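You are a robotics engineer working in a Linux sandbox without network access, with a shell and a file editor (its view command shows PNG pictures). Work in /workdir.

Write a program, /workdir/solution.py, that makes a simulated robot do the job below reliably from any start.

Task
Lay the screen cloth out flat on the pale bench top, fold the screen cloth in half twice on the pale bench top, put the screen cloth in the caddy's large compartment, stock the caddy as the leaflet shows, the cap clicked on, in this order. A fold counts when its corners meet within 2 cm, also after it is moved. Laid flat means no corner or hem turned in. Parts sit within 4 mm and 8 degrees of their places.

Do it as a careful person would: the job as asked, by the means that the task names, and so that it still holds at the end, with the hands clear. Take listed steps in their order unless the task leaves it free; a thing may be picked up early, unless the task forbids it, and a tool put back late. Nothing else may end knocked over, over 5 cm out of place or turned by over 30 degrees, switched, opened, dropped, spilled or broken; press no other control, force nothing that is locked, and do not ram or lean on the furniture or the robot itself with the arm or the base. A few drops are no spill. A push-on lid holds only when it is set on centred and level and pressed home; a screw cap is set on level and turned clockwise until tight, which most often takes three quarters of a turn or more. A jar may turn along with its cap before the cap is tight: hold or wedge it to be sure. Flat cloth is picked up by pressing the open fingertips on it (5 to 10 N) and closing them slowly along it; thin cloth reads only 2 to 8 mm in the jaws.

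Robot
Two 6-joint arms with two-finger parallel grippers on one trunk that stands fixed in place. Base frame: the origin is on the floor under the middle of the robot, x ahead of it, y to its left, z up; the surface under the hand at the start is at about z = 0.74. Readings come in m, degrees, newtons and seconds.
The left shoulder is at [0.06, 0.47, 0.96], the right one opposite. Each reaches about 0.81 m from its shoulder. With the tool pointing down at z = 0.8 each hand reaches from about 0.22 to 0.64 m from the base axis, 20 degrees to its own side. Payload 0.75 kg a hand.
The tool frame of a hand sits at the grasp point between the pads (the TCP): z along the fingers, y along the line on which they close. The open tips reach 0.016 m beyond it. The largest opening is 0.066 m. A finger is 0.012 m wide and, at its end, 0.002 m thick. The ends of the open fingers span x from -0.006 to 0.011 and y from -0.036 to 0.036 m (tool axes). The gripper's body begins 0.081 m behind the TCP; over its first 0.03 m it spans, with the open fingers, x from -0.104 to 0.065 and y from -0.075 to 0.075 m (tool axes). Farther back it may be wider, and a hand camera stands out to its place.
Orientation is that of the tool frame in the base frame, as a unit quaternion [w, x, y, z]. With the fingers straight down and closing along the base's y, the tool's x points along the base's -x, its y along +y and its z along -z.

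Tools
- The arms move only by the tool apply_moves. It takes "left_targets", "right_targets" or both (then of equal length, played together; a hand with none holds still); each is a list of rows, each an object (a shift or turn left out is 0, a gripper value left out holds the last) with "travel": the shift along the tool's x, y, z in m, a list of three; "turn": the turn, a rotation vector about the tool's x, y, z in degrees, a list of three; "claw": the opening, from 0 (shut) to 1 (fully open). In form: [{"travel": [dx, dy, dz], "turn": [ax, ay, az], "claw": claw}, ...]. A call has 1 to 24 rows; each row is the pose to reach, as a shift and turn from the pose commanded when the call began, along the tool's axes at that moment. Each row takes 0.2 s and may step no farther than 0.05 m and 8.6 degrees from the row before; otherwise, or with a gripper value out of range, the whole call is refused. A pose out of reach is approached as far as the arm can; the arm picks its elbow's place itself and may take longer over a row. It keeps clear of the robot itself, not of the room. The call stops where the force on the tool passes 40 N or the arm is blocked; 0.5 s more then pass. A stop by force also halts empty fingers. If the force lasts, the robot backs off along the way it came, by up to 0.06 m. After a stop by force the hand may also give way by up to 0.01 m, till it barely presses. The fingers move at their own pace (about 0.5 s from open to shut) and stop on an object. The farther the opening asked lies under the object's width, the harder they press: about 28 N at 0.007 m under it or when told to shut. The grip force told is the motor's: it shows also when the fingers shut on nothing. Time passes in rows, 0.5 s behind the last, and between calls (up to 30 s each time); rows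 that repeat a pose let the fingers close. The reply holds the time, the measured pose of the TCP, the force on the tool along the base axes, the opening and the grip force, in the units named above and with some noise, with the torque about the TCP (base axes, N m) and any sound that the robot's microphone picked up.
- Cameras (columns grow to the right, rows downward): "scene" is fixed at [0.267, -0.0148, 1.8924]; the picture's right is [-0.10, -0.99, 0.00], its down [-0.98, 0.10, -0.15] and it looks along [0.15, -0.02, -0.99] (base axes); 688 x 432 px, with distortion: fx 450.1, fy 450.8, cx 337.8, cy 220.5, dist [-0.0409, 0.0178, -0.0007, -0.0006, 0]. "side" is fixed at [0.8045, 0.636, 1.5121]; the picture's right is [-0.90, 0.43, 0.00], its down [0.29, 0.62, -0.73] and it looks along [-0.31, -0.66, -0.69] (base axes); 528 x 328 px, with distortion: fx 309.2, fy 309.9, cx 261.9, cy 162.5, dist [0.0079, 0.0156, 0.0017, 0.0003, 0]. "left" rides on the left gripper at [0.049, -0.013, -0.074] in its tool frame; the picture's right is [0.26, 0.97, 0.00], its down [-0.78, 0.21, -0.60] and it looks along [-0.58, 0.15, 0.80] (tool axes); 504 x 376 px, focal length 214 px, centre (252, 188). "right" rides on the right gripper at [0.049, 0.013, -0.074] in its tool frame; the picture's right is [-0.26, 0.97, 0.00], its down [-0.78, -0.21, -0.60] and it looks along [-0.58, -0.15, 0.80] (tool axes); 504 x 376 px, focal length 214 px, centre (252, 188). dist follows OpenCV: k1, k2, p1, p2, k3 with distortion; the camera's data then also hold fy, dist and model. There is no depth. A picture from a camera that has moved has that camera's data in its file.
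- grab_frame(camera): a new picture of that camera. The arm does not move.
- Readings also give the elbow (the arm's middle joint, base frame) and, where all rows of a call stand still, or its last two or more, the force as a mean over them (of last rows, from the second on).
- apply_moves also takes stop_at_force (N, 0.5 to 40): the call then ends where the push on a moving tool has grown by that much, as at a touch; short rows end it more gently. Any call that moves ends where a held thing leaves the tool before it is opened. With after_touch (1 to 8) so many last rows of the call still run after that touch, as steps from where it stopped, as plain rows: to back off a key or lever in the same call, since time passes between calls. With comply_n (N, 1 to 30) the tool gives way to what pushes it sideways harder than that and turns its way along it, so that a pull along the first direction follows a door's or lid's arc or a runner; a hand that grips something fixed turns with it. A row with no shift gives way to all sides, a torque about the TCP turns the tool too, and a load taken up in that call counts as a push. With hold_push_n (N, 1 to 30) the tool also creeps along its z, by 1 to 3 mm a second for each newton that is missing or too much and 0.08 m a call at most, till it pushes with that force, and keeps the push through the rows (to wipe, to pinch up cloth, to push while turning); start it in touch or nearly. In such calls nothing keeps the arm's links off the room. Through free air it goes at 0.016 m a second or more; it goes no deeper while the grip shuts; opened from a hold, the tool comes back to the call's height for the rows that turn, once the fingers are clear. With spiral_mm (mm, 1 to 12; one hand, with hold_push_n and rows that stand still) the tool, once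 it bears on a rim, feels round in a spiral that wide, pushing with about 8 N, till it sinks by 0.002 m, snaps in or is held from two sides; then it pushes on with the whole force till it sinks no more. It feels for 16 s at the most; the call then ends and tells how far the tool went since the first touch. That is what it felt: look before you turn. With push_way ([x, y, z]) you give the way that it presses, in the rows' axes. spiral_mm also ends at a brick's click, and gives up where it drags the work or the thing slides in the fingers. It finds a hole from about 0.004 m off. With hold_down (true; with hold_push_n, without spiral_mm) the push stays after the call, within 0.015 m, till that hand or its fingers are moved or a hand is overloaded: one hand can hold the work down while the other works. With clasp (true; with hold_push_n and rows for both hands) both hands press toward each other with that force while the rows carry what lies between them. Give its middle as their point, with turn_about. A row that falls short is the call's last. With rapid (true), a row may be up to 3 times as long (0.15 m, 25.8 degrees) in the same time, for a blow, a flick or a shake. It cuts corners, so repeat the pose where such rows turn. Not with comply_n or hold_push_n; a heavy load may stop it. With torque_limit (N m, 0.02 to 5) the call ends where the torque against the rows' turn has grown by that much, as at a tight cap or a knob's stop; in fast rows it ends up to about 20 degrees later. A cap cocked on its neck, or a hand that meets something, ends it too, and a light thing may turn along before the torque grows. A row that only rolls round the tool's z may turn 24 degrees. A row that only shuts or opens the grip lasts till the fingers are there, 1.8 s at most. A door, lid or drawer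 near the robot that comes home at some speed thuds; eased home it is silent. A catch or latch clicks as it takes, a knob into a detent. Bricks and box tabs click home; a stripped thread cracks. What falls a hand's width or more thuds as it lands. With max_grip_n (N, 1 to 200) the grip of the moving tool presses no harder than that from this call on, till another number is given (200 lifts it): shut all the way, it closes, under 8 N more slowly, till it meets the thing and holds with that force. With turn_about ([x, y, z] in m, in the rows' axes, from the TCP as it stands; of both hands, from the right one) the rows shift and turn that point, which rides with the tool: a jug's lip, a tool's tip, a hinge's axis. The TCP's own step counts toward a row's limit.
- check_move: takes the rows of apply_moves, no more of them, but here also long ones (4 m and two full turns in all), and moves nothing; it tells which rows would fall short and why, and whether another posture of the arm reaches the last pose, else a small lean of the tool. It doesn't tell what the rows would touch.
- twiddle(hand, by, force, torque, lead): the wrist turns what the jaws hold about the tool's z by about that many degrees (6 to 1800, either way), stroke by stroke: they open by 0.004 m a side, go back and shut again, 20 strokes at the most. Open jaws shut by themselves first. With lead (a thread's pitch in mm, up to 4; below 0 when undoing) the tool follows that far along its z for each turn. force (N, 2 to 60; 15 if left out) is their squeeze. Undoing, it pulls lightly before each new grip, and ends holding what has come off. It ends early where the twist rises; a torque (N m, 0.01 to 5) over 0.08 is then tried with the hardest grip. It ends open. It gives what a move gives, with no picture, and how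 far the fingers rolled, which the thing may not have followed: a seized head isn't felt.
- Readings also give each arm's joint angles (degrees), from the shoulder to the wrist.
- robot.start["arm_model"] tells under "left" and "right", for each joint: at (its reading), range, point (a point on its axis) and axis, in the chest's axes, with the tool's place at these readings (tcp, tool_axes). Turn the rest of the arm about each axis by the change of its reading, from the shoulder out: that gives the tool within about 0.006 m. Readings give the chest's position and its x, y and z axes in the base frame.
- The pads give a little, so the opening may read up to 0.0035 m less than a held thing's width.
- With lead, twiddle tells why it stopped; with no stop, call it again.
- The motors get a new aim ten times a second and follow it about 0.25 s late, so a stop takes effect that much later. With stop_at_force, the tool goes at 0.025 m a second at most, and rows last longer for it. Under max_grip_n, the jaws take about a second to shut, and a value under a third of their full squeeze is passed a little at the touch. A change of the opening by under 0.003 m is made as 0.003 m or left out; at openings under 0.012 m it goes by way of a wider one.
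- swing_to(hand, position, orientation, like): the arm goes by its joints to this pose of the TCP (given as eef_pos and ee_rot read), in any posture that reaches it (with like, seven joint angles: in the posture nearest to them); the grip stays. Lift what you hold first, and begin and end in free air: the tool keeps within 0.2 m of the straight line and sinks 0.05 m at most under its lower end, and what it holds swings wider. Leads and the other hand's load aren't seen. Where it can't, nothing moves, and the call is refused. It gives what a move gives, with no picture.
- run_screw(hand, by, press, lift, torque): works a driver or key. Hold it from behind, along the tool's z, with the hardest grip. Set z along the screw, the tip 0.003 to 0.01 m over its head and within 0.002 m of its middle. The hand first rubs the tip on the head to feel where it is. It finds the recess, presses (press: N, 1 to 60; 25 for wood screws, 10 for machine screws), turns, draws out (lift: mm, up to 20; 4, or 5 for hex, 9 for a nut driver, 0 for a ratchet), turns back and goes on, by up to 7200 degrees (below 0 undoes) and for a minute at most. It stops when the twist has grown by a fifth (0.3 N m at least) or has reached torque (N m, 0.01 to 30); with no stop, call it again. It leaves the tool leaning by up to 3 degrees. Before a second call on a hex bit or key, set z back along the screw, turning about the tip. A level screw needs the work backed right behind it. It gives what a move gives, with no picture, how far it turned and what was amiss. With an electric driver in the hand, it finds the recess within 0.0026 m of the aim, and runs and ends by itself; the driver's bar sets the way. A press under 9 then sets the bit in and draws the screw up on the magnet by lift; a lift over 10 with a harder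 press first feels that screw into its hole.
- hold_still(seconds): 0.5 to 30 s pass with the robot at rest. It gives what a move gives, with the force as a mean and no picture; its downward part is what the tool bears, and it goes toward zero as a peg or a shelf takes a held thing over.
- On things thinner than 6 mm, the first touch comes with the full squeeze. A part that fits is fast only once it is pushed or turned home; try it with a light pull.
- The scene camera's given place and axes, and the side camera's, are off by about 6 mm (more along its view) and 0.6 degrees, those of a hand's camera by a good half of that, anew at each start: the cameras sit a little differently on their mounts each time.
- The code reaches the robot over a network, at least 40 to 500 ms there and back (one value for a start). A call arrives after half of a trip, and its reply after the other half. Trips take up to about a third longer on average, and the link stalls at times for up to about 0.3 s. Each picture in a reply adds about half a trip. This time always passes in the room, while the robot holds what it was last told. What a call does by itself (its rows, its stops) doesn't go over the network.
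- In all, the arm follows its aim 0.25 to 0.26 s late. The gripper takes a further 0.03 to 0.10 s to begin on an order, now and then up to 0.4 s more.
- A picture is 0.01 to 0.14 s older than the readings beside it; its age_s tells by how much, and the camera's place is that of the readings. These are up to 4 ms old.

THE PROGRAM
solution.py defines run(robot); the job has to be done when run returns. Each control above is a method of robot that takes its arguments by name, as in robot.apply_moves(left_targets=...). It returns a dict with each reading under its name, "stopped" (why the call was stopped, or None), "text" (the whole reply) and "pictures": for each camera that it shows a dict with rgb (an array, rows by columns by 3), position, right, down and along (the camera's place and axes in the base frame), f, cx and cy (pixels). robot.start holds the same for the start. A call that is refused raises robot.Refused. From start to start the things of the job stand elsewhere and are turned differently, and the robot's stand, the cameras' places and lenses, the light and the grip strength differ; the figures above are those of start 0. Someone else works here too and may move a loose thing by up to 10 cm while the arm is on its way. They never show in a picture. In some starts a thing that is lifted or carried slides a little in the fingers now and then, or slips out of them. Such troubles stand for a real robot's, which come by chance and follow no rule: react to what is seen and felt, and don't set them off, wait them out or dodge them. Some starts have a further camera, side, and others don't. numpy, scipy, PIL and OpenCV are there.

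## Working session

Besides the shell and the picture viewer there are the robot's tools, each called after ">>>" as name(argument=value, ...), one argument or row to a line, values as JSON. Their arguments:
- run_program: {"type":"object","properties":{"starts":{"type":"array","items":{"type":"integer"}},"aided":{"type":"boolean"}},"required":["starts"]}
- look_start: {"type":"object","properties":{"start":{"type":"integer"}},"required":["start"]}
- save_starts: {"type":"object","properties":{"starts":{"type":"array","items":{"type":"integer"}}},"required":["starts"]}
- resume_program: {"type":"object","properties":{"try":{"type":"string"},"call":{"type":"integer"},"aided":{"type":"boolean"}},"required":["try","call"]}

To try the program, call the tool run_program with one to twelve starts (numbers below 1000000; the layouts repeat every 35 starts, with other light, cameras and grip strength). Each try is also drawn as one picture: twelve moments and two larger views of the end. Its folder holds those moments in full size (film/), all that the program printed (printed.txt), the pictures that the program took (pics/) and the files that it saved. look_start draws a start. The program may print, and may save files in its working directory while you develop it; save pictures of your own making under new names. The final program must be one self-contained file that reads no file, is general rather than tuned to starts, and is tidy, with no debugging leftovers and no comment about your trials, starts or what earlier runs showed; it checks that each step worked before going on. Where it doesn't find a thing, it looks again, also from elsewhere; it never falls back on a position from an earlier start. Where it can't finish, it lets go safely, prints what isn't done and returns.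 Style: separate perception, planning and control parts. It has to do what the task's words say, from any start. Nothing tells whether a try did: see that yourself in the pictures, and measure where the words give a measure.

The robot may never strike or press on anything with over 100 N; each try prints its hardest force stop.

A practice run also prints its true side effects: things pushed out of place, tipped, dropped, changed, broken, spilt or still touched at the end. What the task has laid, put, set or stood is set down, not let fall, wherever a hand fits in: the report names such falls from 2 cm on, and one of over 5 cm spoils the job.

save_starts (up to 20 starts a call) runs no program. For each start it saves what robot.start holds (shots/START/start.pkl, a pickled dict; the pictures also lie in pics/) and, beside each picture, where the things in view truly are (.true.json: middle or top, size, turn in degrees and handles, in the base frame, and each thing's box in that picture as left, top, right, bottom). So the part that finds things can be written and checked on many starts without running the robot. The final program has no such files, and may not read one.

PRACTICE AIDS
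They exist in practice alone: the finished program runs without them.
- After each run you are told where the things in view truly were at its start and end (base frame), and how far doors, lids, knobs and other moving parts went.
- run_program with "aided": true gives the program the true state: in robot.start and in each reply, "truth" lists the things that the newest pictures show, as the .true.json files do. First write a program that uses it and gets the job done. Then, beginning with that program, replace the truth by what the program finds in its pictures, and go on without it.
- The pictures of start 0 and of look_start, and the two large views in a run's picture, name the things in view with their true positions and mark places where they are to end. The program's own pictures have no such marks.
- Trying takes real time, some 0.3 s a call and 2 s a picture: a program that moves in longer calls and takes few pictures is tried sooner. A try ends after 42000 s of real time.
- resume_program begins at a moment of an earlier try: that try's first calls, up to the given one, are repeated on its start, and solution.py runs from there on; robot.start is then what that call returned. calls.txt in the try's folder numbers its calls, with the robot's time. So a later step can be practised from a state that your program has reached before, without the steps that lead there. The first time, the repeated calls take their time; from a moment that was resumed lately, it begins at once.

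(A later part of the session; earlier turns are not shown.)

```bash
cd /workdir; cat src/50_control.py; cat dev/dbg.py; cat dev/t12.py
```

```text
# ======================================================================================
# Control: soft arms that follow true poses
# ======================================================================================

ROW_TIME, ROWS_PER_CALL = 0.2, 24
ROW_SHIFT, ROW_TURN = 0.048, 8.2


def quaternion(axes):
    x, y, z, w = Rotation.from_matrix(axes).as_quat()
    return [float(w), float(x), float(y), float(z)]


def eased(count):
    """Shares of a way after each of count rows, with a soft start and stop."""
    t = np.arange(1, count + 1) / count
    return t - 0.6 * np.sin(2 * np.pi * t) / (2 * np.pi)


def rows_needed(start, goal, speed):
    turn = np.degrees(length(turn_vector(start.axes.T @ goal.axes)))
    return int(np.ceil(1.6 * max(length(goal.place - start.place) / (speed * ROW_TIME), turn / 7.0, 0.6)))


def straight(start, goal, speed=0.15, count=None):
    """Poses that take the fingertips along a straight line."""
    turn = turn_vector(start.axes.T @ goal.axes)
    return [Pose.with_tip(start.tip + t * (goal.tip - start.tip), start.axes @ turn_matrix(t * turn))
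            for t in eased(count or rows_needed(start, goal, speed))]


def around(side, start, goal, speed=0.2):
    """Poses that take the hand round its shoulder, never twisting the wrist past its stop."""
    def coordinates(pose):
        reach = pose.place - SHOULDER[side]
        axes = rot_z(-heading(reach)) @ pose.axes
        axis = np.cross(-UP, axes[:, 2])
        lean = unit(axis) * np.arctan2(length(axis), -axes[2, 2])
        twist = heading((turn_matrix(-lean) @ axes @ FINGERS_DOWN)[:, 0])
        return np.r_[heading(reach), length(reach[:2]), reach[2], twist, lean]

    def pose_at(c):
        return Pose(SHOULDER[side] + at_height(c[1] * direction(c[0]), c[2]),
                    rot_z(c[0]) @ turn_matrix(c[4:]) @ rot_z(c[3]) @ FINGERS_DOWN)

    first, change = coordinates(start), coordinates(goal) - coordinates(start)
    fine = [pose_at(first + t * change) for t in np.linspace(0, 1, 9)]
    count = int(np.ceil(sum(rows_needed(a, b, speed) - 0.5 for a, b in zip(fine, fine[1:]))))
    return [pose_at(first + t * change) for t in eased(count)]


class Arm:
    """One arm: its errors, where it was told to be, and where the motors say it is."""

    def __init__(self, side):
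        self.side, self.errors = side, ArmErrors(side)
        self.joints = self.command = self.aim = None
        self.way, self.trim = np.ones(6), np.zeros(6)
        self.width = self.opening = FULL_OPENING
        self.force, self.in_step, self.misses = np.zeros(3), False, 0

    def update(self, reply):
        w, x, y, z = reply[self.side + "_ee_rot"]
        read = Pose(np.array(reply[self.side + "_eef_pos"]), Rotation.from_quat([x, y, z, w]).as_matrix())
        self.joints, self.width = inverse(self.side, read), reply[self.side + "_gripper_width"]
        self.force = np.array(reply.get(self.side + "_mean force", reply[self.side + "_contact_force"]))

    @property
    def pose(self):
        return self.errors.true_pose(self.joints)

    @property
    def goal(self):
        return self.errors.true_pose(self.aim)

    @property
    def held_up(self):
        """By how much something keeps the fingertips above their goal."""
        return self.pose.tip[2] - self.goal.tip[2]

    def lag(self):
        """By how much each joint stays off its command, from weight and from friction."""
        shoulder, elbow, wrist = gravity_levers(self.aim)
        sag = np.array([0, 3.0 * shoulder, 1.6 * elbow, 0, 1.2 * wrist, 0])
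        friction = np.array([0.13, 0.17 + 1.7 * shoulder, 0.45, 0.08, 0.2, 0.18])
        return sag - friction * self.way + self.trim

    def command_for(self, pose):
        """Take aim at a true pose and give the pose to command for it."""
        aim = self.errors.motor_angles(pose)
        self.way = np.clip(self.way + (aim - self.aim) / 0.08, -1, 1)
        self.aim = aim
        return forward(self.side, aim - self.lag())

    def lost_command(self):
        """After a stop, the commanded pose is the measured one."""
        self.aim, self.way, self.in_step = self.joints.copy(), np.zeros(6), False
        self.command = forward(self.side, self.aim)


class Rig:
    """The robot: moves in true poses, and pictures with true camera poses."""

    def __init__(self, robot):
        self.robot, self.arms = robot, {side: Arm(side) for side in SIDES}
        self.scene_pose, self.reply, self.heard = None, None, ""
        self.take(robot.start)
        for arm in self.arms.values():
            arm.lost_command()

    def take(self, reply):
        self.reply, self.heard = reply, self.heard + str(reply.get("heard") or "")
        for arm in self.arms.values():
            arm.update(reply)
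        return reply

    @property
    def errors(self):
        return {side: arm.errors for side, arm in self.arms.items()}

    def swing(self, side, pose):
        """Go to a pose through free air; this also makes the commanded pose known exactly."""
        arm = self.arms[side]
        for short in (0.0, 0.01, 0.03):
            arm.trim, arm.in_step = np.zeros(6), True
            arm.command = arm.command_for(pose.shifted(short * unit(SHOULDER[side] - pose.place)))
            try:
                if self.take(self.robot.swing_to(hand=side, position=arm.command.place.tolist(),
                                                 orientation=quaternion(arm.command.axes)))["stopped"]:
                    arm.lost_command()
                return
            except self.robot.Refused:
                log('REFUSED swing', side, traceback.format_exc()[-300:])  #D
                arm.lost_command()
        raise Mishap(f"the {side} arm cannot get to its pose")

    def play(self, paths, openings=None, **options):
        """Follow a list of true poses with each hand named; openings gives widths, one or one a row."""
        openings = openings or {}
        count = max([len(path) for path in paths.values()] + [np.size(widths) for widths in openings.values()])
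        padded = lambda items: list(items) + [items[-1]] * (count - len(items))
        sides = [side for side in SIDES if side in paths or side in openings]
        commands = {side: [self.arms[side].command_for(pose) for pose in padded(paths[side])] if side in paths
                    else [self.arms[side].command] * count for side in sides}
        widths = {side: padded(np.atleast_1d(openings[side])) for side in openings}
        steps, last = [], {side: self.arms[side].command for side in sides}
        for i in range(count):
            pieces = max(self.pieces(last[side], commands[side][i]) for side in sides)
            for k in range(1, pieces + 1):
                steps.append({side: (self.between(last[side], commands[side][i], k / pieces),
                                     widths[side][i] if side in widths else None) for side in sides})
            last = {side: commands[side][i] for side in sides}
        size = int(np.ceil(len(steps) / np.ceil(len(steps) / ROWS_PER_CALL)))
        for first in range(0, len(steps), size):
            chunk = steps[first:first + size]
            rows = {side + "_targets": [self.row(self.arms[side], *step[side]) for step in chunk] for side in sides}
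            reply = self.take(self.robot.apply_moves(**rows, **options))
            for side in sides:
                self.arms[side].command, width = chunk[-1][side]
                if width is not None:
                    self.arms[side].opening = width
                if reply["stopped"]:
                    self.arms[side].lost_command()
            if reply["stopped"]:
                break
        return reply

    @staticmethod
    def pieces(start, goal):
        turn = np.degrees(length(turn_vector(start.axes.T @ goal.axes)))
        return int(max(length(goal.place - start.place) / ROW_SHIFT, turn / ROW_TURN)) + 1

    @staticmethod
    def between(start, goal, share):
        return Pose(start.place + share * (goal.place - start.place),
                    start.axes @ turn_matrix(share * turn_vector(start.axes.T @ goal.axes)))

    @staticmethod
    def row(arm, pose, width):
        row = {"travel": arm.command.local(pose.place).tolist(),
               "turn": np.degrees(turn_vector(arm.command.axes.T @ pose.axes)).tolist()}
        if width is not None:
            row["claw"] = float(np.clip(width / FULL_OPENING, 0, 1))
        return row

    def move(self, side, *poses, speed=0.15, opening=None, **options):
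        """Go straight through the poses, one after the other."""
        stations = [self.arms[side].goal, *poses]
        path = [pose for a, b in zip(stations, stations[1:]) for pose in straight(a, b, speed)]
        return self.play({side: path}, None if opening is None else {side: opening}, **options)

    def glide(self, goals, speed=0.15, openings=None, **options):
        """Take each hand named straight to its goal, all in the same time."""
        count = max(rows_needed(self.arms[side].goal, goal, speed) for side, goal in goals.items())
        return self.play({side: straight(self.arms[side].goal, goal, count=count) for side, goal in goals.items()},
                         openings, **options)

    def travel(self, goals, speed=0.25, openings=None):
        """Take each hand named round its shoulder to its goal, clear of the other arm."""
        paths = transit({side: arm.goal for side, arm in self.arms.items()}, goals, speed)
        if paths is None:
            for side in SIDES:
                self.play({side: around(side, self.arms[side].goal, stowed(side), speed)})
            paths = transit({side: arm.goal for side, arm in self.arms.items()}, goals, speed)
        if paths is None:
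            raise Mishap("the arms are in each other's way")
        return self.play(paths, openings)

    def resume(self, side):
        """After a stop or a move that fell short, make the commanded pose known again."""
        self.swing(side, self.arms[side].pose.shifted(UP * 0.01))

    def withdraw(self, side):
        """Draw the hand back along its fingers to a safe height."""
        arm = self.arms[side]
        if arm.pose.tip[2] < SAFE_Z - 0.018:
            self.move(side, drawn_back(arm.goal))
        if not arm.in_step or length(arm.pose.tip - arm.goal.tip) > 0.006:
            self.resume(side)
            if arm.pose.tip[2] < SAFE_Z - 0.018:
                self.move(side, drawn_back(arm.goal))

    def stow(self, *sides):
        for side in sides:
            self.withdraw(side)
        away = [side for side in sides if length(self.arms[side].goal.place - stowed(side).place) > 0.02]
        if away:
            self.travel({side: stowed(side) for side in away}, speed=0.3)

    def fetch(self, side, pose, opening):
        """Bring one empty hand to a pose in free air, with the other out of the way."""
        self.stow(*(other for other in SIDES if other != side))
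        self.withdraw(side)
        self.travel({side: pose}, openings={side: opening})
        self.withdraw(side)

    def settle(self, side, tolerance=0.001, tries=3):
        """In free air, trim the command until the hand is at its goal."""
        arm = self.arms[side]
        for _ in range(tries):
            if length(arm.pose.tip - arm.goal.tip) < tolerance:
                break
            error = arm.aim - arm.joints
            turned = (error * arm.way < 0) & (abs(error) > 0.1)
            arm.trim -= np.where(turned, 0.0, error * (abs(error) > 0.03))
            arm.way = np.where(turned, np.sign(error), arm.way)
            self.play({side: [arm.goal] * 2})

    def ease_down(self, side, pose):
        """Come down to a pose in free air by small steps, trimming the command after each."""
        arm = self.arms[side]
        for height in (0.007, 0.0035, 0.0):
            self.play({side: straight(arm.goal, pose.shifted(UP * height), speed=0.04) + [pose.shifted(UP * height)]})
            arm.trim -= np.clip(0.8 * (arm.aim - arm.joints), -0.4, 0.4)

    def grip(self, openings, rows=3, **options):
        """Take the fingers of each hand named to a width, evenly over some rows."""
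        widths = {side: np.linspace(self.arms[side].width, width, rows + 1)[1:] for side, width in openings.items()}
        return self.play({}, widths, **options)

    def look(self, camera, frames=1):
        pictures = [self.robot.grab_frame(camera=camera)["pictures"][camera] for _ in range(frames)]
        view = View({**pictures[-1], "rgb": np.mean([picture["rgb"] for picture in pictures], axis=0, dtype=np.float32)})
        if camera in SIDES:
            axes = view.pose.axes @ CAMERA_AXES[camera].T
            view.joints = inverse(camera, Pose(view.pose.place - axes @ CAMERA_PLACE[camera], axes))
            arm = self.arms[camera]
            view.pose, view.hidden = arm.errors.camera_pose(view.joints), finger_mask(view, arm.errors.camera_on_hand(), arm.width)
        elif self.scene_pose is not None:
            view.pose = self.scene_pose
        return view
import pickle, time, os, traceback
from PIL import Image
np.set_printoptions(precision=4, suppress=True, linewidth=250)
T0=time.time(); NP=[0]; RIG=[None]; TRUTH={}
def mm(a): return np.round(1000*np.asarray(a,float),1).tolist()
def log(*a):
    r=RIG[0]
    with open('log.txt','a') as f: print('[%d t%.0f]'%(r.robot.n,r.reply['t']) if r else '',*a,file=f)
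def thing(rig,name): return TRUTH.get(name)
def true_part(rig,part):
    t=TRUTH.get(part.name)
    return 'TRUE(%s foot %.1f tilt %s%s)'%(mm(t['centre'][:2]),1000*t['foot_top_z'][0],t['tilt'],'' if t['n']==rig.robot.n else ' old') if t else 'TRUE?'
def shot(view,tag,pieces=(),k=1):
    im=np.ascontiguousarray(np.clip(view.rgb,0,255).astype(np.uint8))
    for P,c in pieces: cv2.polylines(im,[cv2.convexHull((view.project(P).clip(-2000,2000)*16).astype(np.int32))],True,(255,0,255),1,cv2.LINE_AA,4)
    Image.fromarray(im).save('s%03d_%s.jpg'%(RIG[0].robot.n,tag),quality=92)
def pack(v): return dict(rgb=np.clip(v.rgb+0.5,0,255).astype(np.uint8),place=v.pose.place,axes=v.pose.axes,focal=v.focal,centre=v.centre,dist=v.distortion,hidden=v.hidden)
def state(rig):
    return dict(scene=(rig.scene_pose.place,rig.scene_pose.axes),arms={s:dict(e=a.errors.values,cmd=(a.command.place,a.command.axes),aim=a.aim,way=a.way,trim=a.trim,opening=a.opening) for s,a in rig.arms.items()})
def load_state(rig,name):
    d=pickle.load(open(name,'rb')); rig.scene_pose=Pose(*d['scene'])
    for s,a in rig.arms.items():
        v=d['arms'][s]; a.errors.values=v['e']; a.command=Pose(*v['cmd']); a.aim=v['aim']; a.way=v['way']; a.trim=v['trim']; a.opening=v['opening']; a.in_step=True
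    rig.robot.n=d['n']; return d
class Counted:
    def __init__(s,robot,base=0): s._r=robot; s.n=base; s.start=robot.start; s.Refused=robot.Refused; s.note(robot.start)
    def note(s,r):
        for t in r.get('truth') or []: TRUTH[t['name']]={**t,'n':s.n}
    def __getattr__(s,k):
        f=getattr(s._r,k)
        def g(**kw):
            r=f(**kw); s.n+=1; s.note(r); L=r['text'].split('\n'); i=[j for j,l in enumerate(L) if l.startswith('chest axes')]
            note=[l for l in L[i[0]+1:] if not l.startswith('stops so far')] if i else []
            if note or r.get('stopped'): log('NOTE',k,' | '.join(note)[:400],'STOPPED',r.get('stopped'),{a:b for a,b in r.items() if 'sound' in a or 'hear' in a})
            return r
        return g
def begin(robot,path=None):
    rig=RIG[0]=Rig(Counted(robot))
    if path: rig.extra=load_state(rig,'/workdir/runs/'+path)
    return rig
def checkpoint(rig,name,**extra):
    rig.take(rig.robot.hold_still(seconds=0.5))
    pickle.dump({**state(rig),'n':rig.robot.n,**extra},open(name+'.pkl','wb')); log('CHECKPOINT',name,'real %.0f'%(time.time()-T0))
def top_view(view,marks=(),lo=(0.2,-0.6),hi=(0.75,0.5),cell=0.0015,outline=None):
    g=Grid(np.array(lo),np.array(hi),cell); im=np.clip(cv2.remap(view.rgb.astype(np.float32),g.pixels(view),None,cv2.INTER_CUBIC),0,255).astype(np.uint8)
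    if outline is not None: cv2.polylines(im,[(g.index(outline.points)[:,::-1]*16).astype(np.int32)],True,(0,0,255),1,cv2.LINE_AA,4)
    for k,m in enumerate(marks):
        p=tuple(int(v) for v in g.index(np.array(m))[::-1]); cv2.circle(im,p,3,(255,0,0),1); cv2.putText(im,str(k),(p[0]+4,p[1]-4),0,.4,(255,0,0),1)
    return im
def top(rig,tag,view=None,extra=(),**kw):
    view=view or rig.look('scene'); c=TRUTH.get('screen cloth') or {}
    Image.fromarray(top_view(view,list(c.get('own_corners',[]))+list(extra),**kw)).save('s%03d_%s_top.jpg'%(rig.robot.n,tag),quality=92)
    return view
def keep(view,tag,h=None):
    rig=RIG[0]; d=dict(view=pack(view),truth={k:v for k,v in TRUTH.items()},n=rig.robot.n)
    if h is not None:
        hand=h.arm.pose; g=h.held.carried(h.grip,hand)
        d.update(part=h.part.name,side=h.side,hand=(hand.place,hand.axes),guess=(g.foot,g.axis),width=h.arm.width,seated=[p.name for p in h.bench.seated],caddy=(h.bench.caddy.middle,h.bench.caddy.yaw))
    pickle.dump(d,open('k%03d_%s.pkl'%(rig.robot.n,tag),'wb'))
def tc():
    t=TRUTH.get('screen cloth'); return np.array(t['own_corners'])
def clog(tag):
    t=TRUTH.get('screen cloth')
    if t: C=tc(); log(tag,'corners',np.round(C*1000).astype(int).tolist(),'gaps',np.round(1000*length(C[:,None]-C[None])[np.triu_indices(4,1)]).astype(int).tolist(),'open',t['lies_open'],'top',t['top_z'],'' if t['n']==RIG[0].robot.n else 'old')
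def csnap(scene,bench,tag,extra=()):
    rig=RIG[0]; o=bench.cloth; clog(tag)
    if o is None: return
    l,b=o.sides(); log(tag,'area %.3f'%(o.area/CLOTH_SIDE**2),'sides',mm(l),'bulge',mm(b),'miss',mm(-o.depth(o.full_corners())),'FLAT' if lies_flat(o) else '')
    top(rig,tag,scene,lo=bench.place(-0.02,1.04),hi=bench.place(0.46,0.08),cell=0.0016)
    pickle.dump(dict(view=pack(scene),outline=o.points,truth=dict(TRUTH),held=np.array(extra),corner=bench.corner,tray=(bench.tray.middle,bench.tray.yaw),caddy=(bench.caddy.middle,bench.caddy.yaw)),open('c%03d_%s.pkl'%(rig.robot.n,tag),'wb'))
FILM=[]
def film(rig,tag,cams):
    if tag in FILM:
        for c in cams:
            try: shot(rig.look(c),tag+'_'+c[0])
            except rig.robot.Refused: pass
        clog(tag)
def rejoin(robot,path,n):
    rig=begin(robot,path); rig.robot.n=n
    for s in SIDES: rig.arms[s].lost_command(); rig.arms[s].opening=rig.arms[s].width; rig.resume(s)
    return rig
SNAPS=itertools.count()
def stage_hook(rig,bench,k): checkpoint(rig,'st%d_%d'%(k,rig.robot.n+1),faces=bench.fold_faces)
def layers(bench,order):
    C=tc()*1000; m,inw=bench.cloth.side_facing(bench.fold_faces); m=m*1000; rt=np.array([inw[1],-inw[0]])
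    log('LAYERS u',np.round((C[order,:2]-m)@inw).astype(int),'v',np.round((C[order,:2]-m)@rt).astype(int),'z',np.round(C[order,2]-740).astype(int),'max %.0f'%length(C[:,None]-C[None]).max(),'top',TRUTH['screen cloth']['top_z'],'share %.2f'%(4*bench.cloth.share),mm(bench.cloth.box()))
def layer_order():
    C=tc(); r=np.argsort(C[:,1]); R=sorted(r[:2],key=lambda i:C[i,2]); L=sorted(r[2:],key=lambda i:C[i,2]); return [R[1],R[0],L[0],L[1]]
def mid_hook(bench): pass
USE_TRUTH=[False]
def rise_hook(rig,bench,view,corner,outward,rise):
    shot(view,'peek'); z=None
    if 'screen cloth' in TRUTH:
        C=tc(); z=C[length(C[:,:2]-corner)<0.05,2]-BENCH_Z
    log('RISE',None if rise is None else mm(rise),'true',None if z is None else mm(z),'share %.2f'%bench.cloth.share)
    pickle.dump(dict(view=pack(view),truth=dict(TRUTH),outline=bench.cloth.points,corner=corner,out=outward,scene=rig.scene_pose.place,sview=pack(bench.scene)),open('p%03d.pkl'%rig.robot.n,'wb'))
    return float(z.max()) if USE_TRUTH[0] and z is not None and len(z) else rise
class Enough(Exception): pass
FILM+=['ridge']; CAP_T=2300; USE_TRUTH[0]=True
ORDER=[None]
def f1(rig,bench):
    measure_rise(rig,bench,direction(-45))
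    grips=needed(plan_first_fold(rig.errors,bench))[0]; key,tw=bar_between(grips); F=tc()
    r=np.argsort(F[:,:2]@direction(key[3])); f=lambda i:F[i,:2]@direction(key[3]+90); o=sorted(r[:2],key=f)+sorted(r[2:],key=f)   # Lb Lt Rb Rt
    ORDER[0]=[o[3],o[2],o[0],o[1]]; log('FLATZ',mm(F[ORDER[0],2]-BENCH_Z),'bar',round(key[3])); fold_once(rig,bench)
def mid_hook(bench): layers(bench,ORDER[0]); LAST[0]=bench.cloth
def q(k):
    def g(bench):
        if LAST[0] is not bench.cloth: layers(bench,ORDER[0])
        LAST[0]=bench.cloth; return OLD[k][2](bench)
    return g
OLD=list(CLOTH_STEPS); LAST=[None]
for k in (1,2,3,4): CLOTH_STEPS[k]=(OLD[k][0],f1 if k==1 else OLD[k][1],q(k))
_spread=spread_once
def spread_once(rig,*a):
    if rig.reply['t']>CAP_T: raise Enough()
    return _spread(rig,*a)
_handle=handle
def handle(rig,*a):
    if rig.reply['t']>CAP_T+400: raise Enough()
    return _handle(rig,*a)
def run(robot):
    rig=begin(robot)
    try:
        bench=find_bench(rig,get_ready(rig)); checkpoint(rig,'ready')
        for part in PARTS: search(rig,bench,part)
        put_cloth_away(rig,bench,[])
        if rig.reply['t']<1200: log('AGAIN'); put_cloth_away(rig,bench,[])
        stock_caddy(rig,bench); log('ALL STOCKED'); look_at_cloth(rig,bench); layers(bench,ORDER[0])
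    except Exception: log(traceback.format_exc())
    log('real',time.time()-T0)
```

```bash
cd /workdir; cat dev/a50.py; cat dev/sum6.py; grep -h -B3 "STEP put it in the caddy" runs/084_start*/log.txt runs/103_start*/log.txt | grep -E "LAYERS|STEP" | cut -c1-200
```

```text
from a23 import *
def loadp(f):
    d=pickle.load(open(f,'rb')); v=d['view']; V=View.__new__(View); V.rgb=v['rgb']; V.pose=Pose(v['place'],v['axes']); V.focal=v['focal']; V.centre=v['centre']; V.distortion=v['dist']; V.cache={}; V.hidden=v['hidden']; V.joints=None
    return V,d
def tipof(o,c,out):
    return int((o.points@out-(length(o.points-c)>0.05)).argmax())
if __name__=='__main__':
  for f in sorted(glob.glob('/workdir/runs/08[56]*/p*.pkl')):
    V,d=loadp(f); c,out=d['corner'],d['out']; S=Outline(d['outline']); t=time.time(); H=see_cloth(V,lambda p:np.ones(len(p))); t=time.time()-t
    C=np.array(d['truth']['screen cloth']['own_corners']); z=(C[length(C[:,:2]-c)<0.04,2]-0.74)*1000
    ks=(c-d['scene'][:2])@out/(d['scene'][2]-CLOTH_Z); kh=(c-V.pose.place[:2])@out/(V.pose.place[2]-CLOTH_Z)
    if H is None: print(f,'none'); continue
    i,j=tipof(S,c,out),tipof(H,c,out)
    os_,oh=(S.points[i]-S.full_corner(i))@out,(H.points[j]-H.full_corner(j))@out
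    print(f[-25:],z.round(1),'ks %.2f kh %.2f os %.1f oh %.1f rel %.1f abs %.1f t %.2f'%(ks,kh,1000*os_,1000*oh,1000*(oh-os_)/(kh-ks),1000*(H.points[j]-S.points[i])@out/(kh-ks),t))
# whole history: sum6.py RUN [v]
import sys,glob,re
V=len(sys.argv)>2
for d in sorted(glob.glob('/workdir/runs/%s_start*'%sys.argv[1]),key=lambda s:int(s.split('start')[1])):
    out=[]; act=''; gap=[]
    if V and d.split('start')[1] not in sys.argv[2:] and sys.argv[2]!='v': continue
    for l in open(d+'/log.txt'):
        if re.match(r'\S*(Error|Trouble|Mishap)',l): out.append(l.strip()[:70])
        m=re.match(r'\[(\d+) t(\d+)\] (.*)',l)
        if not m: continue
        r=m[3]
        if r.startswith('DID'):
            w=r.split(); act+={'shallow':'S','deep':'D','strip':'1:','pull':'p','slide':'sl'}.get(w[1],w[1])+(w[2][0] if w[1] in('shallow','deep') else '')
        elif k:=re.match('MISHAP (fold it in half again|fold it in half|put it in the caddy|make its corners) (.*)',r):
            if 'does not lie' not in k[2]: out.append('X%s(%s)'%({21:'F2',15:'F1',19:'C',16:'E'}[len(k[1])],k[2][-28:]))
        elif r.startswith('MISHAP'): act+='X'
        elif (k:=re.match(r'f(\d+) area ([\d.]+) .*miss \[(.*)\] *(FLAT)?',r)):
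            a=float(k[2])
            if V: out.append('%s%s%.0f%s%s'%('#%s:'%k[1] if int(k[1])%10==0 else '',act,100*a,'/%.0f'%max(map(float,k[3].split(','))) if a>0.9 else '','F' if k[4] else ''))
            act=''
        elif k:=re.match(r'RISE (\S+) true (\[.*\]|None)',r): out.append('%sr%s(%s)'%(act,k[1].split('.')[0],'%.0f'%max(eval(k[2])) if eval(k[2]) else ''))
        elif r.startswith('LAYERS'): gap.append(re.search(r'max (\d+)',r)[1])
        elif k:=re.match(r'f\d+ corners .* gaps \[(.*)\] open',r): g=sorted(map(int,k[1].split(',')))
        elif k:=re.match('STEP (.*) (True|False)',r):
            n={'lay':'FLAT','put':'C','mak':'E'}.get(k[1][:3],'F2' if 'again' in k[1] else 'F1')
            out.append('%s@%s'%(n,m[2]) if n=='FLAT' else '%s%s%s'%(n,'+' if k[2]=='True' else '-',g[1] if n=='F1' else '>'.join(gap))); gap=[]
        elif r.startswith(('AGAIN','ALL STOCKED','END')): out.append(r[:60]+'@'+m[2])
    print(d.split('start')[1],'|',' '.join(out))
[401 t886] LAYERS u [148 153 153 147] v [69 57 62 58] z [ 5  6 13 18] max 17 top 0.766 share 1.01 [148.9, 151.2]
[401 t886] STEP put it in the caddy True [148.9, 151.2]
[389 t857] LAYERS u [146 150 151 144] v [73 68 71 65] z [ 5  5  6 10] max 10 top 0.759 share 1.00 [148.7, 149.8]
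[389 t857] STEP put it in the caddy True [148.7, 149.8]
[351 t848] LAYERS u [149 153 155 148] v [75 69 71 66] z [ 5 11 13 20] max 18 top 0.764 share 1.01 [150.0, 152.2]
[351 t848] STEP put it in the caddy True [150.0, 152.2]
[605 t1481] LAYERS u [151 152 153 144] v [76 74 71 73] z [ 5 10 16 19] max 16 top 0.759 share 1.01 [151.0, 151.0]
[605 t1481] STEP put it in the caddy True [151.0, 151.0]
[378 t873] LAYERS u [151 156 155 148] v [72 69 68 74] z [ 7  7 10 21] max 17 top 0.761 share 1.00 [148.6, 150.0]
[378 t873] STEP put it in the caddy True [148.6, 150.0]
[852 t2022] LAYERS u [151 156 154 149] v [68 70 71 74] z [ 5  7 13 17] max 14 top 0.758 share 1.00 [148.5, 150.2]
[852 t2022] STEP put it in the caddy True [148.5, 150.2]
[386 t846] LAYERS u [140 144 145 134] v [72 67 71 61] z [ 6  8  9 18] max 18 top 0.765 share 1.03 [150.4, 152.2]
[386 t846] STEP put it in the caddy True [150.4, 152.2]
[983 t2222] LAYERS u [144 150 152 141] v [74 62 66 54] z [ 5  5 11 23] max 27 top 0.763 share 1.02 [151.0, 153.0]
[983 t2222] STEP put it in the caddy True [151.0, 153.0]
[975 t2221] LAYERS u [149 152 149 139] v [69 69 68 71] z [ 5  8 10 14] max 14 top 0.763 share 1.00 [148.9, 151.2]
[975 t2221] STEP put it in the caddy True [148.9, 151.2]
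[574 t1208] LAYERS u [152 153 155 149] v [72 65 67 63] z [ 5 11 14 20] max 18 top 0.761 share 1.00 [150.0, 151.0]
[574 t1208] STEP put it in the caddy True [150.0, 151.0]
[361 t811] LAYERS u [147 149 149 142] v [77 75 72 76] z [ 7 12 12 16] max 10 top 0.76 share 1.00 [149.7, 150.1]
[361 t811] STEP put it in the caddy True [149.7, 150.1]
[790 t1764] LAYERS u [147 150 151 142] v [77 75 71 73] z [ 9  9 18 16] max 12 top 0.761 share 1.00 [148.4, 150.4]
[790 t1764] STEP put it in the caddy True [148.4, 150.4]
[418 t968] LAYERS u [145 149 148 140] v [63 61 56 62] z [5 6 9 8] max 11 top 0.759 share 1.00 [149.6, 150.2]
[418 t968] STEP put it in the caddy True [149.6, 150.2]
[1009 t2450] LAYERS u [141 140 146 144] v [68 62 56 60] z [ 5 13 18 18] max 18 top 0.759 share 1.01 [149.5, 152.7]
[1009 t2450] STEP put it in the caddy True [149.5, 152.7]
[321 t748] LAYERS u [146 149 150 146] v [65 61 59 63] z [ 5  9  9 14] max 9 top 0.759 share 1.01 [149.2, 151.9]
[321 t748] STEP put it in the caddy True [149.2, 151.9]
[543 t1211] LAYERS u [146 151 151 140] v [76 75 74 78] z [ 5 10 14 12] max 12 top 0.759 share 1.02 [151.0, 153.0]
[543 t1211] STEP put it in the caddy True [151.0, 153.0]
[490 t1107] LAYERS u [152 158 155 153] v [76 73 68 72] z [ 5  7 11 16] max 12 top 0.762 share 1.01 [148.3, 153.6]
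[490 t1107] STEP put it in the caddy True [148.3, 153.6]
```

```bash
cd /workdir/dev; python3 sum6.py 103; python3 sum6.py 084
```

```text
70 | r-1(1) FLAT@750 r-3(2) F1+6 F2+29 E-24>24 E-24>24>24 E-24>22>22 r3(5) FLAT@1367 r-10(3) F1+10 F2+28 XE(rs have not caught the cloth) XE(rs have not caught the cloth) r0(2) FLAT@2377 r1(2) F1+3 XF2(rs have not caught the cloth)
71 | r-0(1) FLAT@776 r1(1) F1+5 F2+16 r-2(3) E+15>15 C+11 AGAIN@972 r0(3) FLAT@1298 r-2(6) F1-9 r0(2) FLAT@2259 r3(3) F1+8 F2+22 r6(12) E+23>23 C+18
72 | r46(1) FLAT@557 r-16(2) F1+9 F2+19 r6(11) E+16>16 C+9 AGAIN@752 r240(10) r-4(1) r-2(3) FLAT@1453 r3(4) F1+9 F2-52
75 | r2(4) FLAT@499 r-2(1) F1+4 F2-35 r2(1) FLAT@1098 r5(8) F1+7 F2-95 r11(9) r10(7) r12(7) r-0(6) FLAT@1883 r3(5) F1-24 r3(7) r-0(6) FLAT@2140 r7(6) F1-35 r-1(1) FLAT@2445 r5(7) F1+6 F2-187
80 | 
84 | r0(6) FLAT@1272 r-1(12) F1+19 F2-38
88 | r3(10) r3(10) r16(10)
93 | r-12(1) FLAT@1032 r-4(11) F1+17 F2+21 r-67(8) E+18>18 C+12 ALL STOCKED@1612
98 | r4(1) FLAT@934 r-1(4) F1+8 F2+26 r0(12) E+19>19 C+12 AGAIN@1111
100 | r2(5) FLAT@626 r18(2) F1+8 F2+13 r2(11) E+14>14 C+10 AGAIN@814 r-12(1) FLAT@1912 r-6(7) F1+12 XF2(rs have not caught the cloth)
101 | r10(14) r7(7) r1(5) FLAT@633 r10(7) FLAT@1548 r1(4) F1+12 F2+21 r7(19) r5(11) E+19>17 C+12 ALL STOCKED@2209
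104 | r10(8) r-2(7) r10(7) r6(1) FLAT@1045 r-34(2) F1+14 XF2(rs have not caught the cloth) r9(7) FLAT@1826 r135(1) F1+13 XF2(rs have not caught the cloth)
41 | FLAT@654 FLAT@734 F1+10 F2+14>14 C+17 AGAIN@889 FLAT@1914 FLAT@2046 F1-44
43 | FLAT@424 FLAT@480 F1+4 F2-15>14 FLAT@1387 FLAT@1440 F1+6 F2-167>167 FLAT@1757 FLAT@1833 F1+6 F2-240>240
44 | FLAT@637 FLAT@718 F1+7 F2+10>10 C+10 AGAIN@860 FLAT@1256 FLAT@1368 F1-29
46 | FLAT@635 FLAT@696 F1+12 F2+21>20 C+18 AGAIN@852 FLAT@1265 FLAT@1325 F1+5 F2+14>13 C+16 ALL STOCKED@2019
47 | FLAT@643 FLAT@727 F1+8 F2+19>19 C+17 AGAIN@876 FLAT@1824 FLAT@1878 F1+12 F2+13>12 C+14
48 | FLAT@649 FLAT@703 F1+13 F2+16>17 C+18 AGAIN@849 FLAT@1380 FLAT@1432 F1+6 F2-138>138
50 | FLAT@694 FLAT@776 F1-22 FLAT@2026 FLAT@2081 F1+19 F2+26>26 C+27
51 | FLAT@1410 FLAT@1490 F1+6 F2-61>61 FLAT@2020 FLAT@2079 F1+5 F2+14>14 C+14
56 | FLAT@1500 FLAT@1555 F1+16 F2-25>22
59 | FLAT@933 FLAT@996 F1-10 FLAT@2056 FLAT@2121 F1-4
64 | FLAT@984 FLAT@1067 F1+12 F2+16>17 C+18 ALL STOCKED@1653
67 | FLAT@892 FLAT@954 F1+8 F2-48>48
```

```bash
cd /workdir/dev; cat f2.py; python3 f2.py 084; python3 f2.py 103; diff ../src_ctx18/34_plan_folds.py ../src/34_plan_folds.py; diff ../src_ctx18/51_cloth_skills.py ../src/51_cloth_skills.py
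```

```text
import sys,glob,re
for d in sorted(glob.glob('/workdir/runs/%s_start*'%sys.argv[1]),key=lambda s:int(s.split('start')[1])):
    on=False
    for l in open(d+'/log.txt'):
        if 'F2 plan' in l: on=True; print(d.split('start')[1],l.split()[0][1:],l.split('F2 plan')[1].strip(),end=': '); n=0
        elif not on: continue
        elif 'pinched' in l: print('P%.0f'%(1e4*float(re.search(r', (0\.\d+), \[',l)[1])),end=' ')
        elif '] hold' in l and n==0: print('h'+'/'.join('%.0f'%(1e4*float(x)) for x in l.split('[')[-1][:-2].split(',')),end=' ')
        elif 'LAYERS' in l:
            s=re.sub(r'\[ ','[',re.sub(' +',' ',l.split('LAYERS')[1].strip()))
            if n==0 or s!=last: print('\n     ',s,end='')
            n+=1; last=s
        elif 'STEP' in l or 'MISHAP' in l: on=False; print(' OK' if 'True' in l else '')
41 356 [383.8, -30.6] -17 [35, -2] [[346.7, -56.5], [460.3, -74.5]] -99: P40 h36 h36/40 
      u [142 149 149 145] v [67 55 63 61] z [1 1 8 13] max 14 top 0.759 share 1.01 [150.4, 151.4]
      u [145 153 151 148] v [68 56 63 61] z [1 1 8 13] max 14 top 0.76 share 1.02 [150.4, 152.1] OK
43 255 [384.4, -45.6] -27 [30, -7] [[338.0, -73.7], [448.0, -107.3]] -107: P30 h27 h27/42 
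      u [147 153 154 149] v [54 47 57 60] z [1 1 7 7] max 15 top 0.764 share 1.04 [155.0, 156.0]
      u [148 154 153 149] v [63 56 65 68] z [1 1 8 8] max 14 top 0.763 share 1.06 [155.6, 156.3]
43 683 [387.7, -46.1] -26 [30, -7] [[338.0, -73.7], [448.0, -107.3]] -107: P23 h23 h23/30 
      u [159 89 110 164] v [66 -78 -64 71] z [2 6 1 9] max 167 top 0.784 share 1.45 [175.2, 253.4]
      u [144 113 130 148] v [45 -112 -93 51] z [2 6 1 9] max 167 top 0.784 share 1.45 [175.2, 253.4]
43 857 [382.0, -45.8] -26 [30, -7] [[338.0, -73.7], [448.0, -107.3]] -107: P80 h27 h27/27 
      u [135 140 167 142] v [63 -177 -10 57] z [1 5 1 4] max 240 top 0.778 share 1.34 [165.5, 242.0]
      u [135 140 167 142] v [64 -177 -9 57] z [1 5 1 4] max 240 top 0.778 share 1.34 [166.1, 241.7]
44 343 [405.0, -42.1] -25 [30, -7] [[371.5, -71.7], [481.5, -105.3]] -107: P47 h47 h47/47 
      u [142 149 152 145] v [70 62 66 64] z [1 1 2 5] max 10 top 0.754 share 1.01 [149.4, 151.9]
      u [144 150 153 145] v [72 65 69 66] z [1 1 2 5] max 10 top 0.754 share 1.02 [149.5, 154.1] OK
46 306 [379.8, -1.1] -34 [30, -7] [[344.7, -79.5], [458.3, -97.5]] -99: P52 h52 h49/47 
      u [141 149 152 147] v [76 69 70 65] z [1 6 8 18] max 21 top 0.761 share 1.03 [151.3, 152.9]
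      u [143 151 155 148] v [75 69 70 66] z [1 6 8 18] max 20 top 0.761 share 1.04 [153.1, 154.2] OK
46 560 [380.8, -1.9] -35 [30, -7] [[344.7, -79.5], [458.3, -97.5]] -99: P44 h42 h42/44 
      u [144 149 152 148] v [73 70 67 68] z [1 5 11 12] max 14 top 0.754 share 1.03 [150.5, 153.4]
      u [148 152 154 148] v [73 69 67 68] z [1 5 11 12] max 13 top 0.755 share 1.03 [150.3, 154.0] OK
47 331 [399.5, -43.0] -25 [30, -7] [[344.5, -96.7], [454.5, -130.3]] -107: P34 h31 h31/43 
      u [143 156 155 148] v [67 60 62 70] z [4 3 6 17] max 19 top 0.759 share 1.02 [149.4, 153.2]
      u [147 159 158 150] v [67 59 62 70] z [4 3 6 16] max 19 top 0.758 share 1.03 [150.4, 154.3] OK
47 806 [402.7, -44.0] -25 [30, -7] [[344.5, -96.7], [454.5, -130.3]] -107: P34 h34 h34/43 
      u [142 151 151 149] v [64 64 64 66] z [1 1 7 12] max 13 top 0.755 share 1.00 [148.1, 151.2]
      u [146 154 154 150] v [64 65 65 68] z [1 1 8 12] max 12 top 0.754 share 1.01 [148.4, 152.5] OK
48 341 [386.1, -56.6] -26 [30, -7] [[365.7, -84.0], [479.3, -102.0]] -99: P50 h47 h47/53 
      u [135 144 145 132] v [74 65 71 66] z [2 4 6 14] max 16 top 0.761 share 1.01 [149.3, 151.2]
      u [136 144 146 133] v [73 64 69 63] z [2 4 6 14] max 17 top 0.758 share 1.03 [149.8, 153.2] OK
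48 657 [385.0, -60.0] -27 [30, -7] [[365.7, -84.0], [479.3, -102.0]] -99: P31 h31 h31/90 
      u [124 180 182 147] v [69 -33 -55 54] z [4 1 1 1] max 138 top 0.776 share 1.23 [185.6, 189.7]
      u [124 180 182 147] v [70 -33 -55 54] z [4 1 1 1] max 138 top 0.776 share 1.23 [185.6, 189.7]
50 937 [392.0, -20.9] -34 [30, -7] [[357.2, -94.5], [470.8, -112.5]] -99: P32 h32 h32/42 
      u [132 135 149 138] v [75 49 67 57] z [1 1 2 19] max 26 top 0.759 share 1.03 [153.0, 153.2]
      u [136 139 151 138] v [76 50 67 58] z [1 1 4 20] max 26 top 0.76 share 1.04 [152.5, 155.1] OK
51 677 [395.4, -55.6] -26 [30, -7] [[373.7, -81.5], [487.3, -99.5]] -99: P48 h44 h44/115 
      u [125 143 168 156] v [70 63 27 47] z [1 1 1 10] max 61 top 0.757 share 1.11 [166.5, 167.3]
      u [125 143 168 156] v [70 63 27 47] z [1 1 1 10] max 61 top 0.757 share 1.11 [166.0, 168.3]
51 930 [396.2, -54.6] -27 [30, -7] [[373.7, -81.5], [487.3, -99.5]] -99: P44 h44 h44/67 
      u [132 143 144 144] v [66 65 62 62] z [5 3 4 11] max 14 top 0.758 share 1.01 [149.1, 151.7]
      u [144 153 150 144] v [64 62 60 61] z [1 1 4 12] max 14 top 0.759 share 1.00 [148.5, 152.5] OK
56 706 [405.0, -48.3] -27 [30, -7] [[382.0, -71.7], [492.0, -105.3]] -107: P32 h28 h28/42 
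      u [130 151 147 142] v [66 55 59 50] z [1 3 18 8] max 25 top 0.764 share 0.98 [147.8, 153.9]
      u [138 154 150 144] v [63 53 59 51] z [1 4 18 8] max 22 top 0.761 share 1.01 [149.9, 157.1]
64 528 [430.2, -66.2] -18 [35, -2] [[407.0, -84.2], [517.0, -117.8]] -107: P47 h47 h47/44 
      u [145 147 152 148] v [70 63 66 64] z [1 6 9 16] max 16 top 0.757 share 1.03 [152.3, 152.5]
      u [147 149 153 147] v [74 67 70 67] z [1 7 10 17] max 17 top 0.757 share 1.03 [151.0, 153.5] OK
67 415 [395.7, -29.5] -18 [40, 3] [[380.2, -56.5], [493.8, -74.5]] -99: P21 h21 h21/60 
      u [150 167 141 142] v [49 37 75 77] z [1 1 1 9] max 48 top 0.767 share 1.07 [162.0, 172.6]
      u [150 167 141 142] v [49 37 75 77] z [1 1 1 9] max 48 top 0.767 share 1.07 [161.7, 172.5]
70 374 [390.0, -30.0] -34 [30, -7] [[361.0, -86.2], [471.0, -119.8]] -107: P42 h29 h29/40 
      u [132 152 157 147] v [75 64 61 62] z [1 1 2 5] max 29 top 0.761 share 1.03 [154.1, 155.1] OK
70 646 [396.4, -44.7] -26 [30, -7] [[361.0, -86.2], [471.0, -119.8]] -107: P53 h20 h20/43 
      u [146 162 167 147] v [60 50 49 67] z [1 1 2 9] max 28 top 0.768 share 1.07 [155.7, 164.7] OK
70 1081 [393.2, -36.6] -35 [30, -7] [[361.0, -86.2], [471.0, -119.8]] -107: P32 h31 h31/0 
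71 364 [411.9, -52.5] -26 [30, -7] [[392.0, -69.7], [502.0, -103.3]] -107: P34 h34 h34/40 
      u [131 144 144 137] v [66 60 56 62] z [1 1 3 3] max 16 top 0.757 share 0.99 [148.3, 151.5] OK
71 955 [411.7, -53.4] -26 [30, -7] [[392.0, -69.7], [502.0, -103.3]] -107: P47 h47 h47/49 
      u [129 133 143 142] v [74 65 59 63] z [1 9 10 11] max 22 top 0.759 share 1.02 [150.7, 154.5] OK
72 267 [384.8, -6.2] -34 [30, -7] [[348.7, -79.5], [462.3, -97.5]] -99: P54 h34 h34/41 
      u [133 146 148 144] v [69 63 58 64] z [1 5 6 10] max 19 top 0.757 share 1.01 [149.3, 154.2] OK
72 625 [380.1, -1.8] -34 [30, -7] [[348.7, -79.5], [462.3, -97.5]] -99: P48 h44 h44/48 
      u [121 148 149 158] v [81 63 57 46] z [1 1 2 10] max 52 top 0.764 share 1.04 [157.9, 162.2]
75 258 [378.9, -0.6] -34 [30, -7] [[338.7, -77.5], [452.3, -95.5]] -99: P22 h22 h22/84 
      u [149 142 171 147] v [59 61 49 74] z [1 2 4 5] max 35 top 0.761 share 1.12 [163.2, 167.7]
75 524 [373.3, -1.5] -34 [30, -7] [[338.7, -77.5], [452.3, -95.5]] -99: P53 h36 h36/43 
      u [143 151 192 150] v [67 59 -14 60] z [1 1 1 2] max 95 top 0.761 share 1.15 [169.5, 190.2]
75 1110 [374.6, -4.8] -35 [30, -7] [[338.7, -77.5], [452.3, -95.5]] -99: P77 h22 h22/31 
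      u [150 130 189 131] v [75 -45 -86 92] z [1 2 1 1] max 187 top 0.792 share 1.28 [165.6, 231.7]
84 551 [394.0, -19.8] -34 [30, -7] [[371.7, -81.5], [485.3, -99.5]] -99: P45 h42 h42/38 
      u [134 137 161 142] v [76 71 49 56] z [1 8 1 8] max 38 top 0.759 share 1.06 [155.6, 159.4]
93 488 [377.6, 1.7] -34 [30, -7] [[305.2, -75.5], [418.8, -93.5]] -99: P67 h32 h32/58 
      u [137 153 155 146] v [79 74 71 75] z [1 3 7 7] max 21 top 0.756 share 1.02 [150.8, 155.4] OK
98 437 [382.7, -7.6] -34 [30, -7] [[346.7, -81.5], [460.3, -99.5]] -99: P33 h33 h33/48 
      u [132 156 153 148] v [72 62 61 71] z [1 2 6 11] max 26 top 0.769 share 1.01 [149.9, 153.6] OK
100 308 [386.2, -25.3] -35 [30, -7] [[363.7, -90.0], [477.3, -108.0]] -99: P37 h31 h31/41 
      u [138 145 147 147] v [79 76 71 73] z [2 7 7 9] max 13 top 0.754 share 1.02 [150.6, 152.9] OK
100 838 [384.0, -24.9] -35 [30, -7] [[363.7, -90.0], [477.3, -108.0]] -99: P34 h32 h32/0 
101 720 [377.0, -6.0] -35 [30, -7] [[344.7, -79.5], [458.3, -97.5]] -99: P46 h46 h46/41 
      u [136 152 152 148] v [71 66 61 65] z [8 3 10 23] max 21 top 0.763 share 1.01 [148.6, 152.8] OK
104 480 [383.1, -2.1] -36 [30, -7] [[311.2, -79.5], [424.8, -97.5]] -99: P19 h19 h19/0 
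104 788 [381.7, -4.9] -33 [30, -7] [[311.2, -79.5], [424.8, -97.5]] -99: P65 h32 h32/0 
11c11,12
< RIDGE_LIFT, RIDGE_DRAWS = 0.015, (0.035, 0.026) # how high and how far the doubled cloth is drawn, so that it rises in a ridge
---
> RIDGE_LIFT = 0.03                             # how high the doubled cloth is drawn, so that it rises in a ridge,
> RIDGE_DRAWS = (0.035, 0.026)                  # and how far
99c100
<         grips = {"left": replace(first, place=drawn), "right": Pinch(drawn + RIDGE_SPAN * inward, yaw, tilt - 37, 0.04, roll=roll)}
---
>         grips = {"left": replace(first, place=drawn), "right": Pinch(drawn + RIDGE_SPAN * inward, yaw, tilt - 37, 0.042, roll=roll)}
124c125
< def plan_spine_draw(errors, bench, stations):
---
> def plan_spine_draw(errors, bench, stations, tries):
130c131
<         closing = [slanted(spine + (0.024 - out) * inward, max(0.003 + up, 0.007), way, roll)
---
>         closing = [slanted(spine + (0.024 + 0.005 * min(tries, 2) - out) * inward, max(0.003 + up, 0.007), way, roll)
81c81
<     rig.move(side, grip.above(0.01), speed=0.08)
---
>     rig.move(side, grip.above(0.012), speed=0.08)
91a92,94
>     arm = rig.arms[side]
>     arm.misses = arm.misses + 1 if arm.width < FOUR_LAYERS else 0
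>     film(rig, "scoop", [side, "side"])  #D
```

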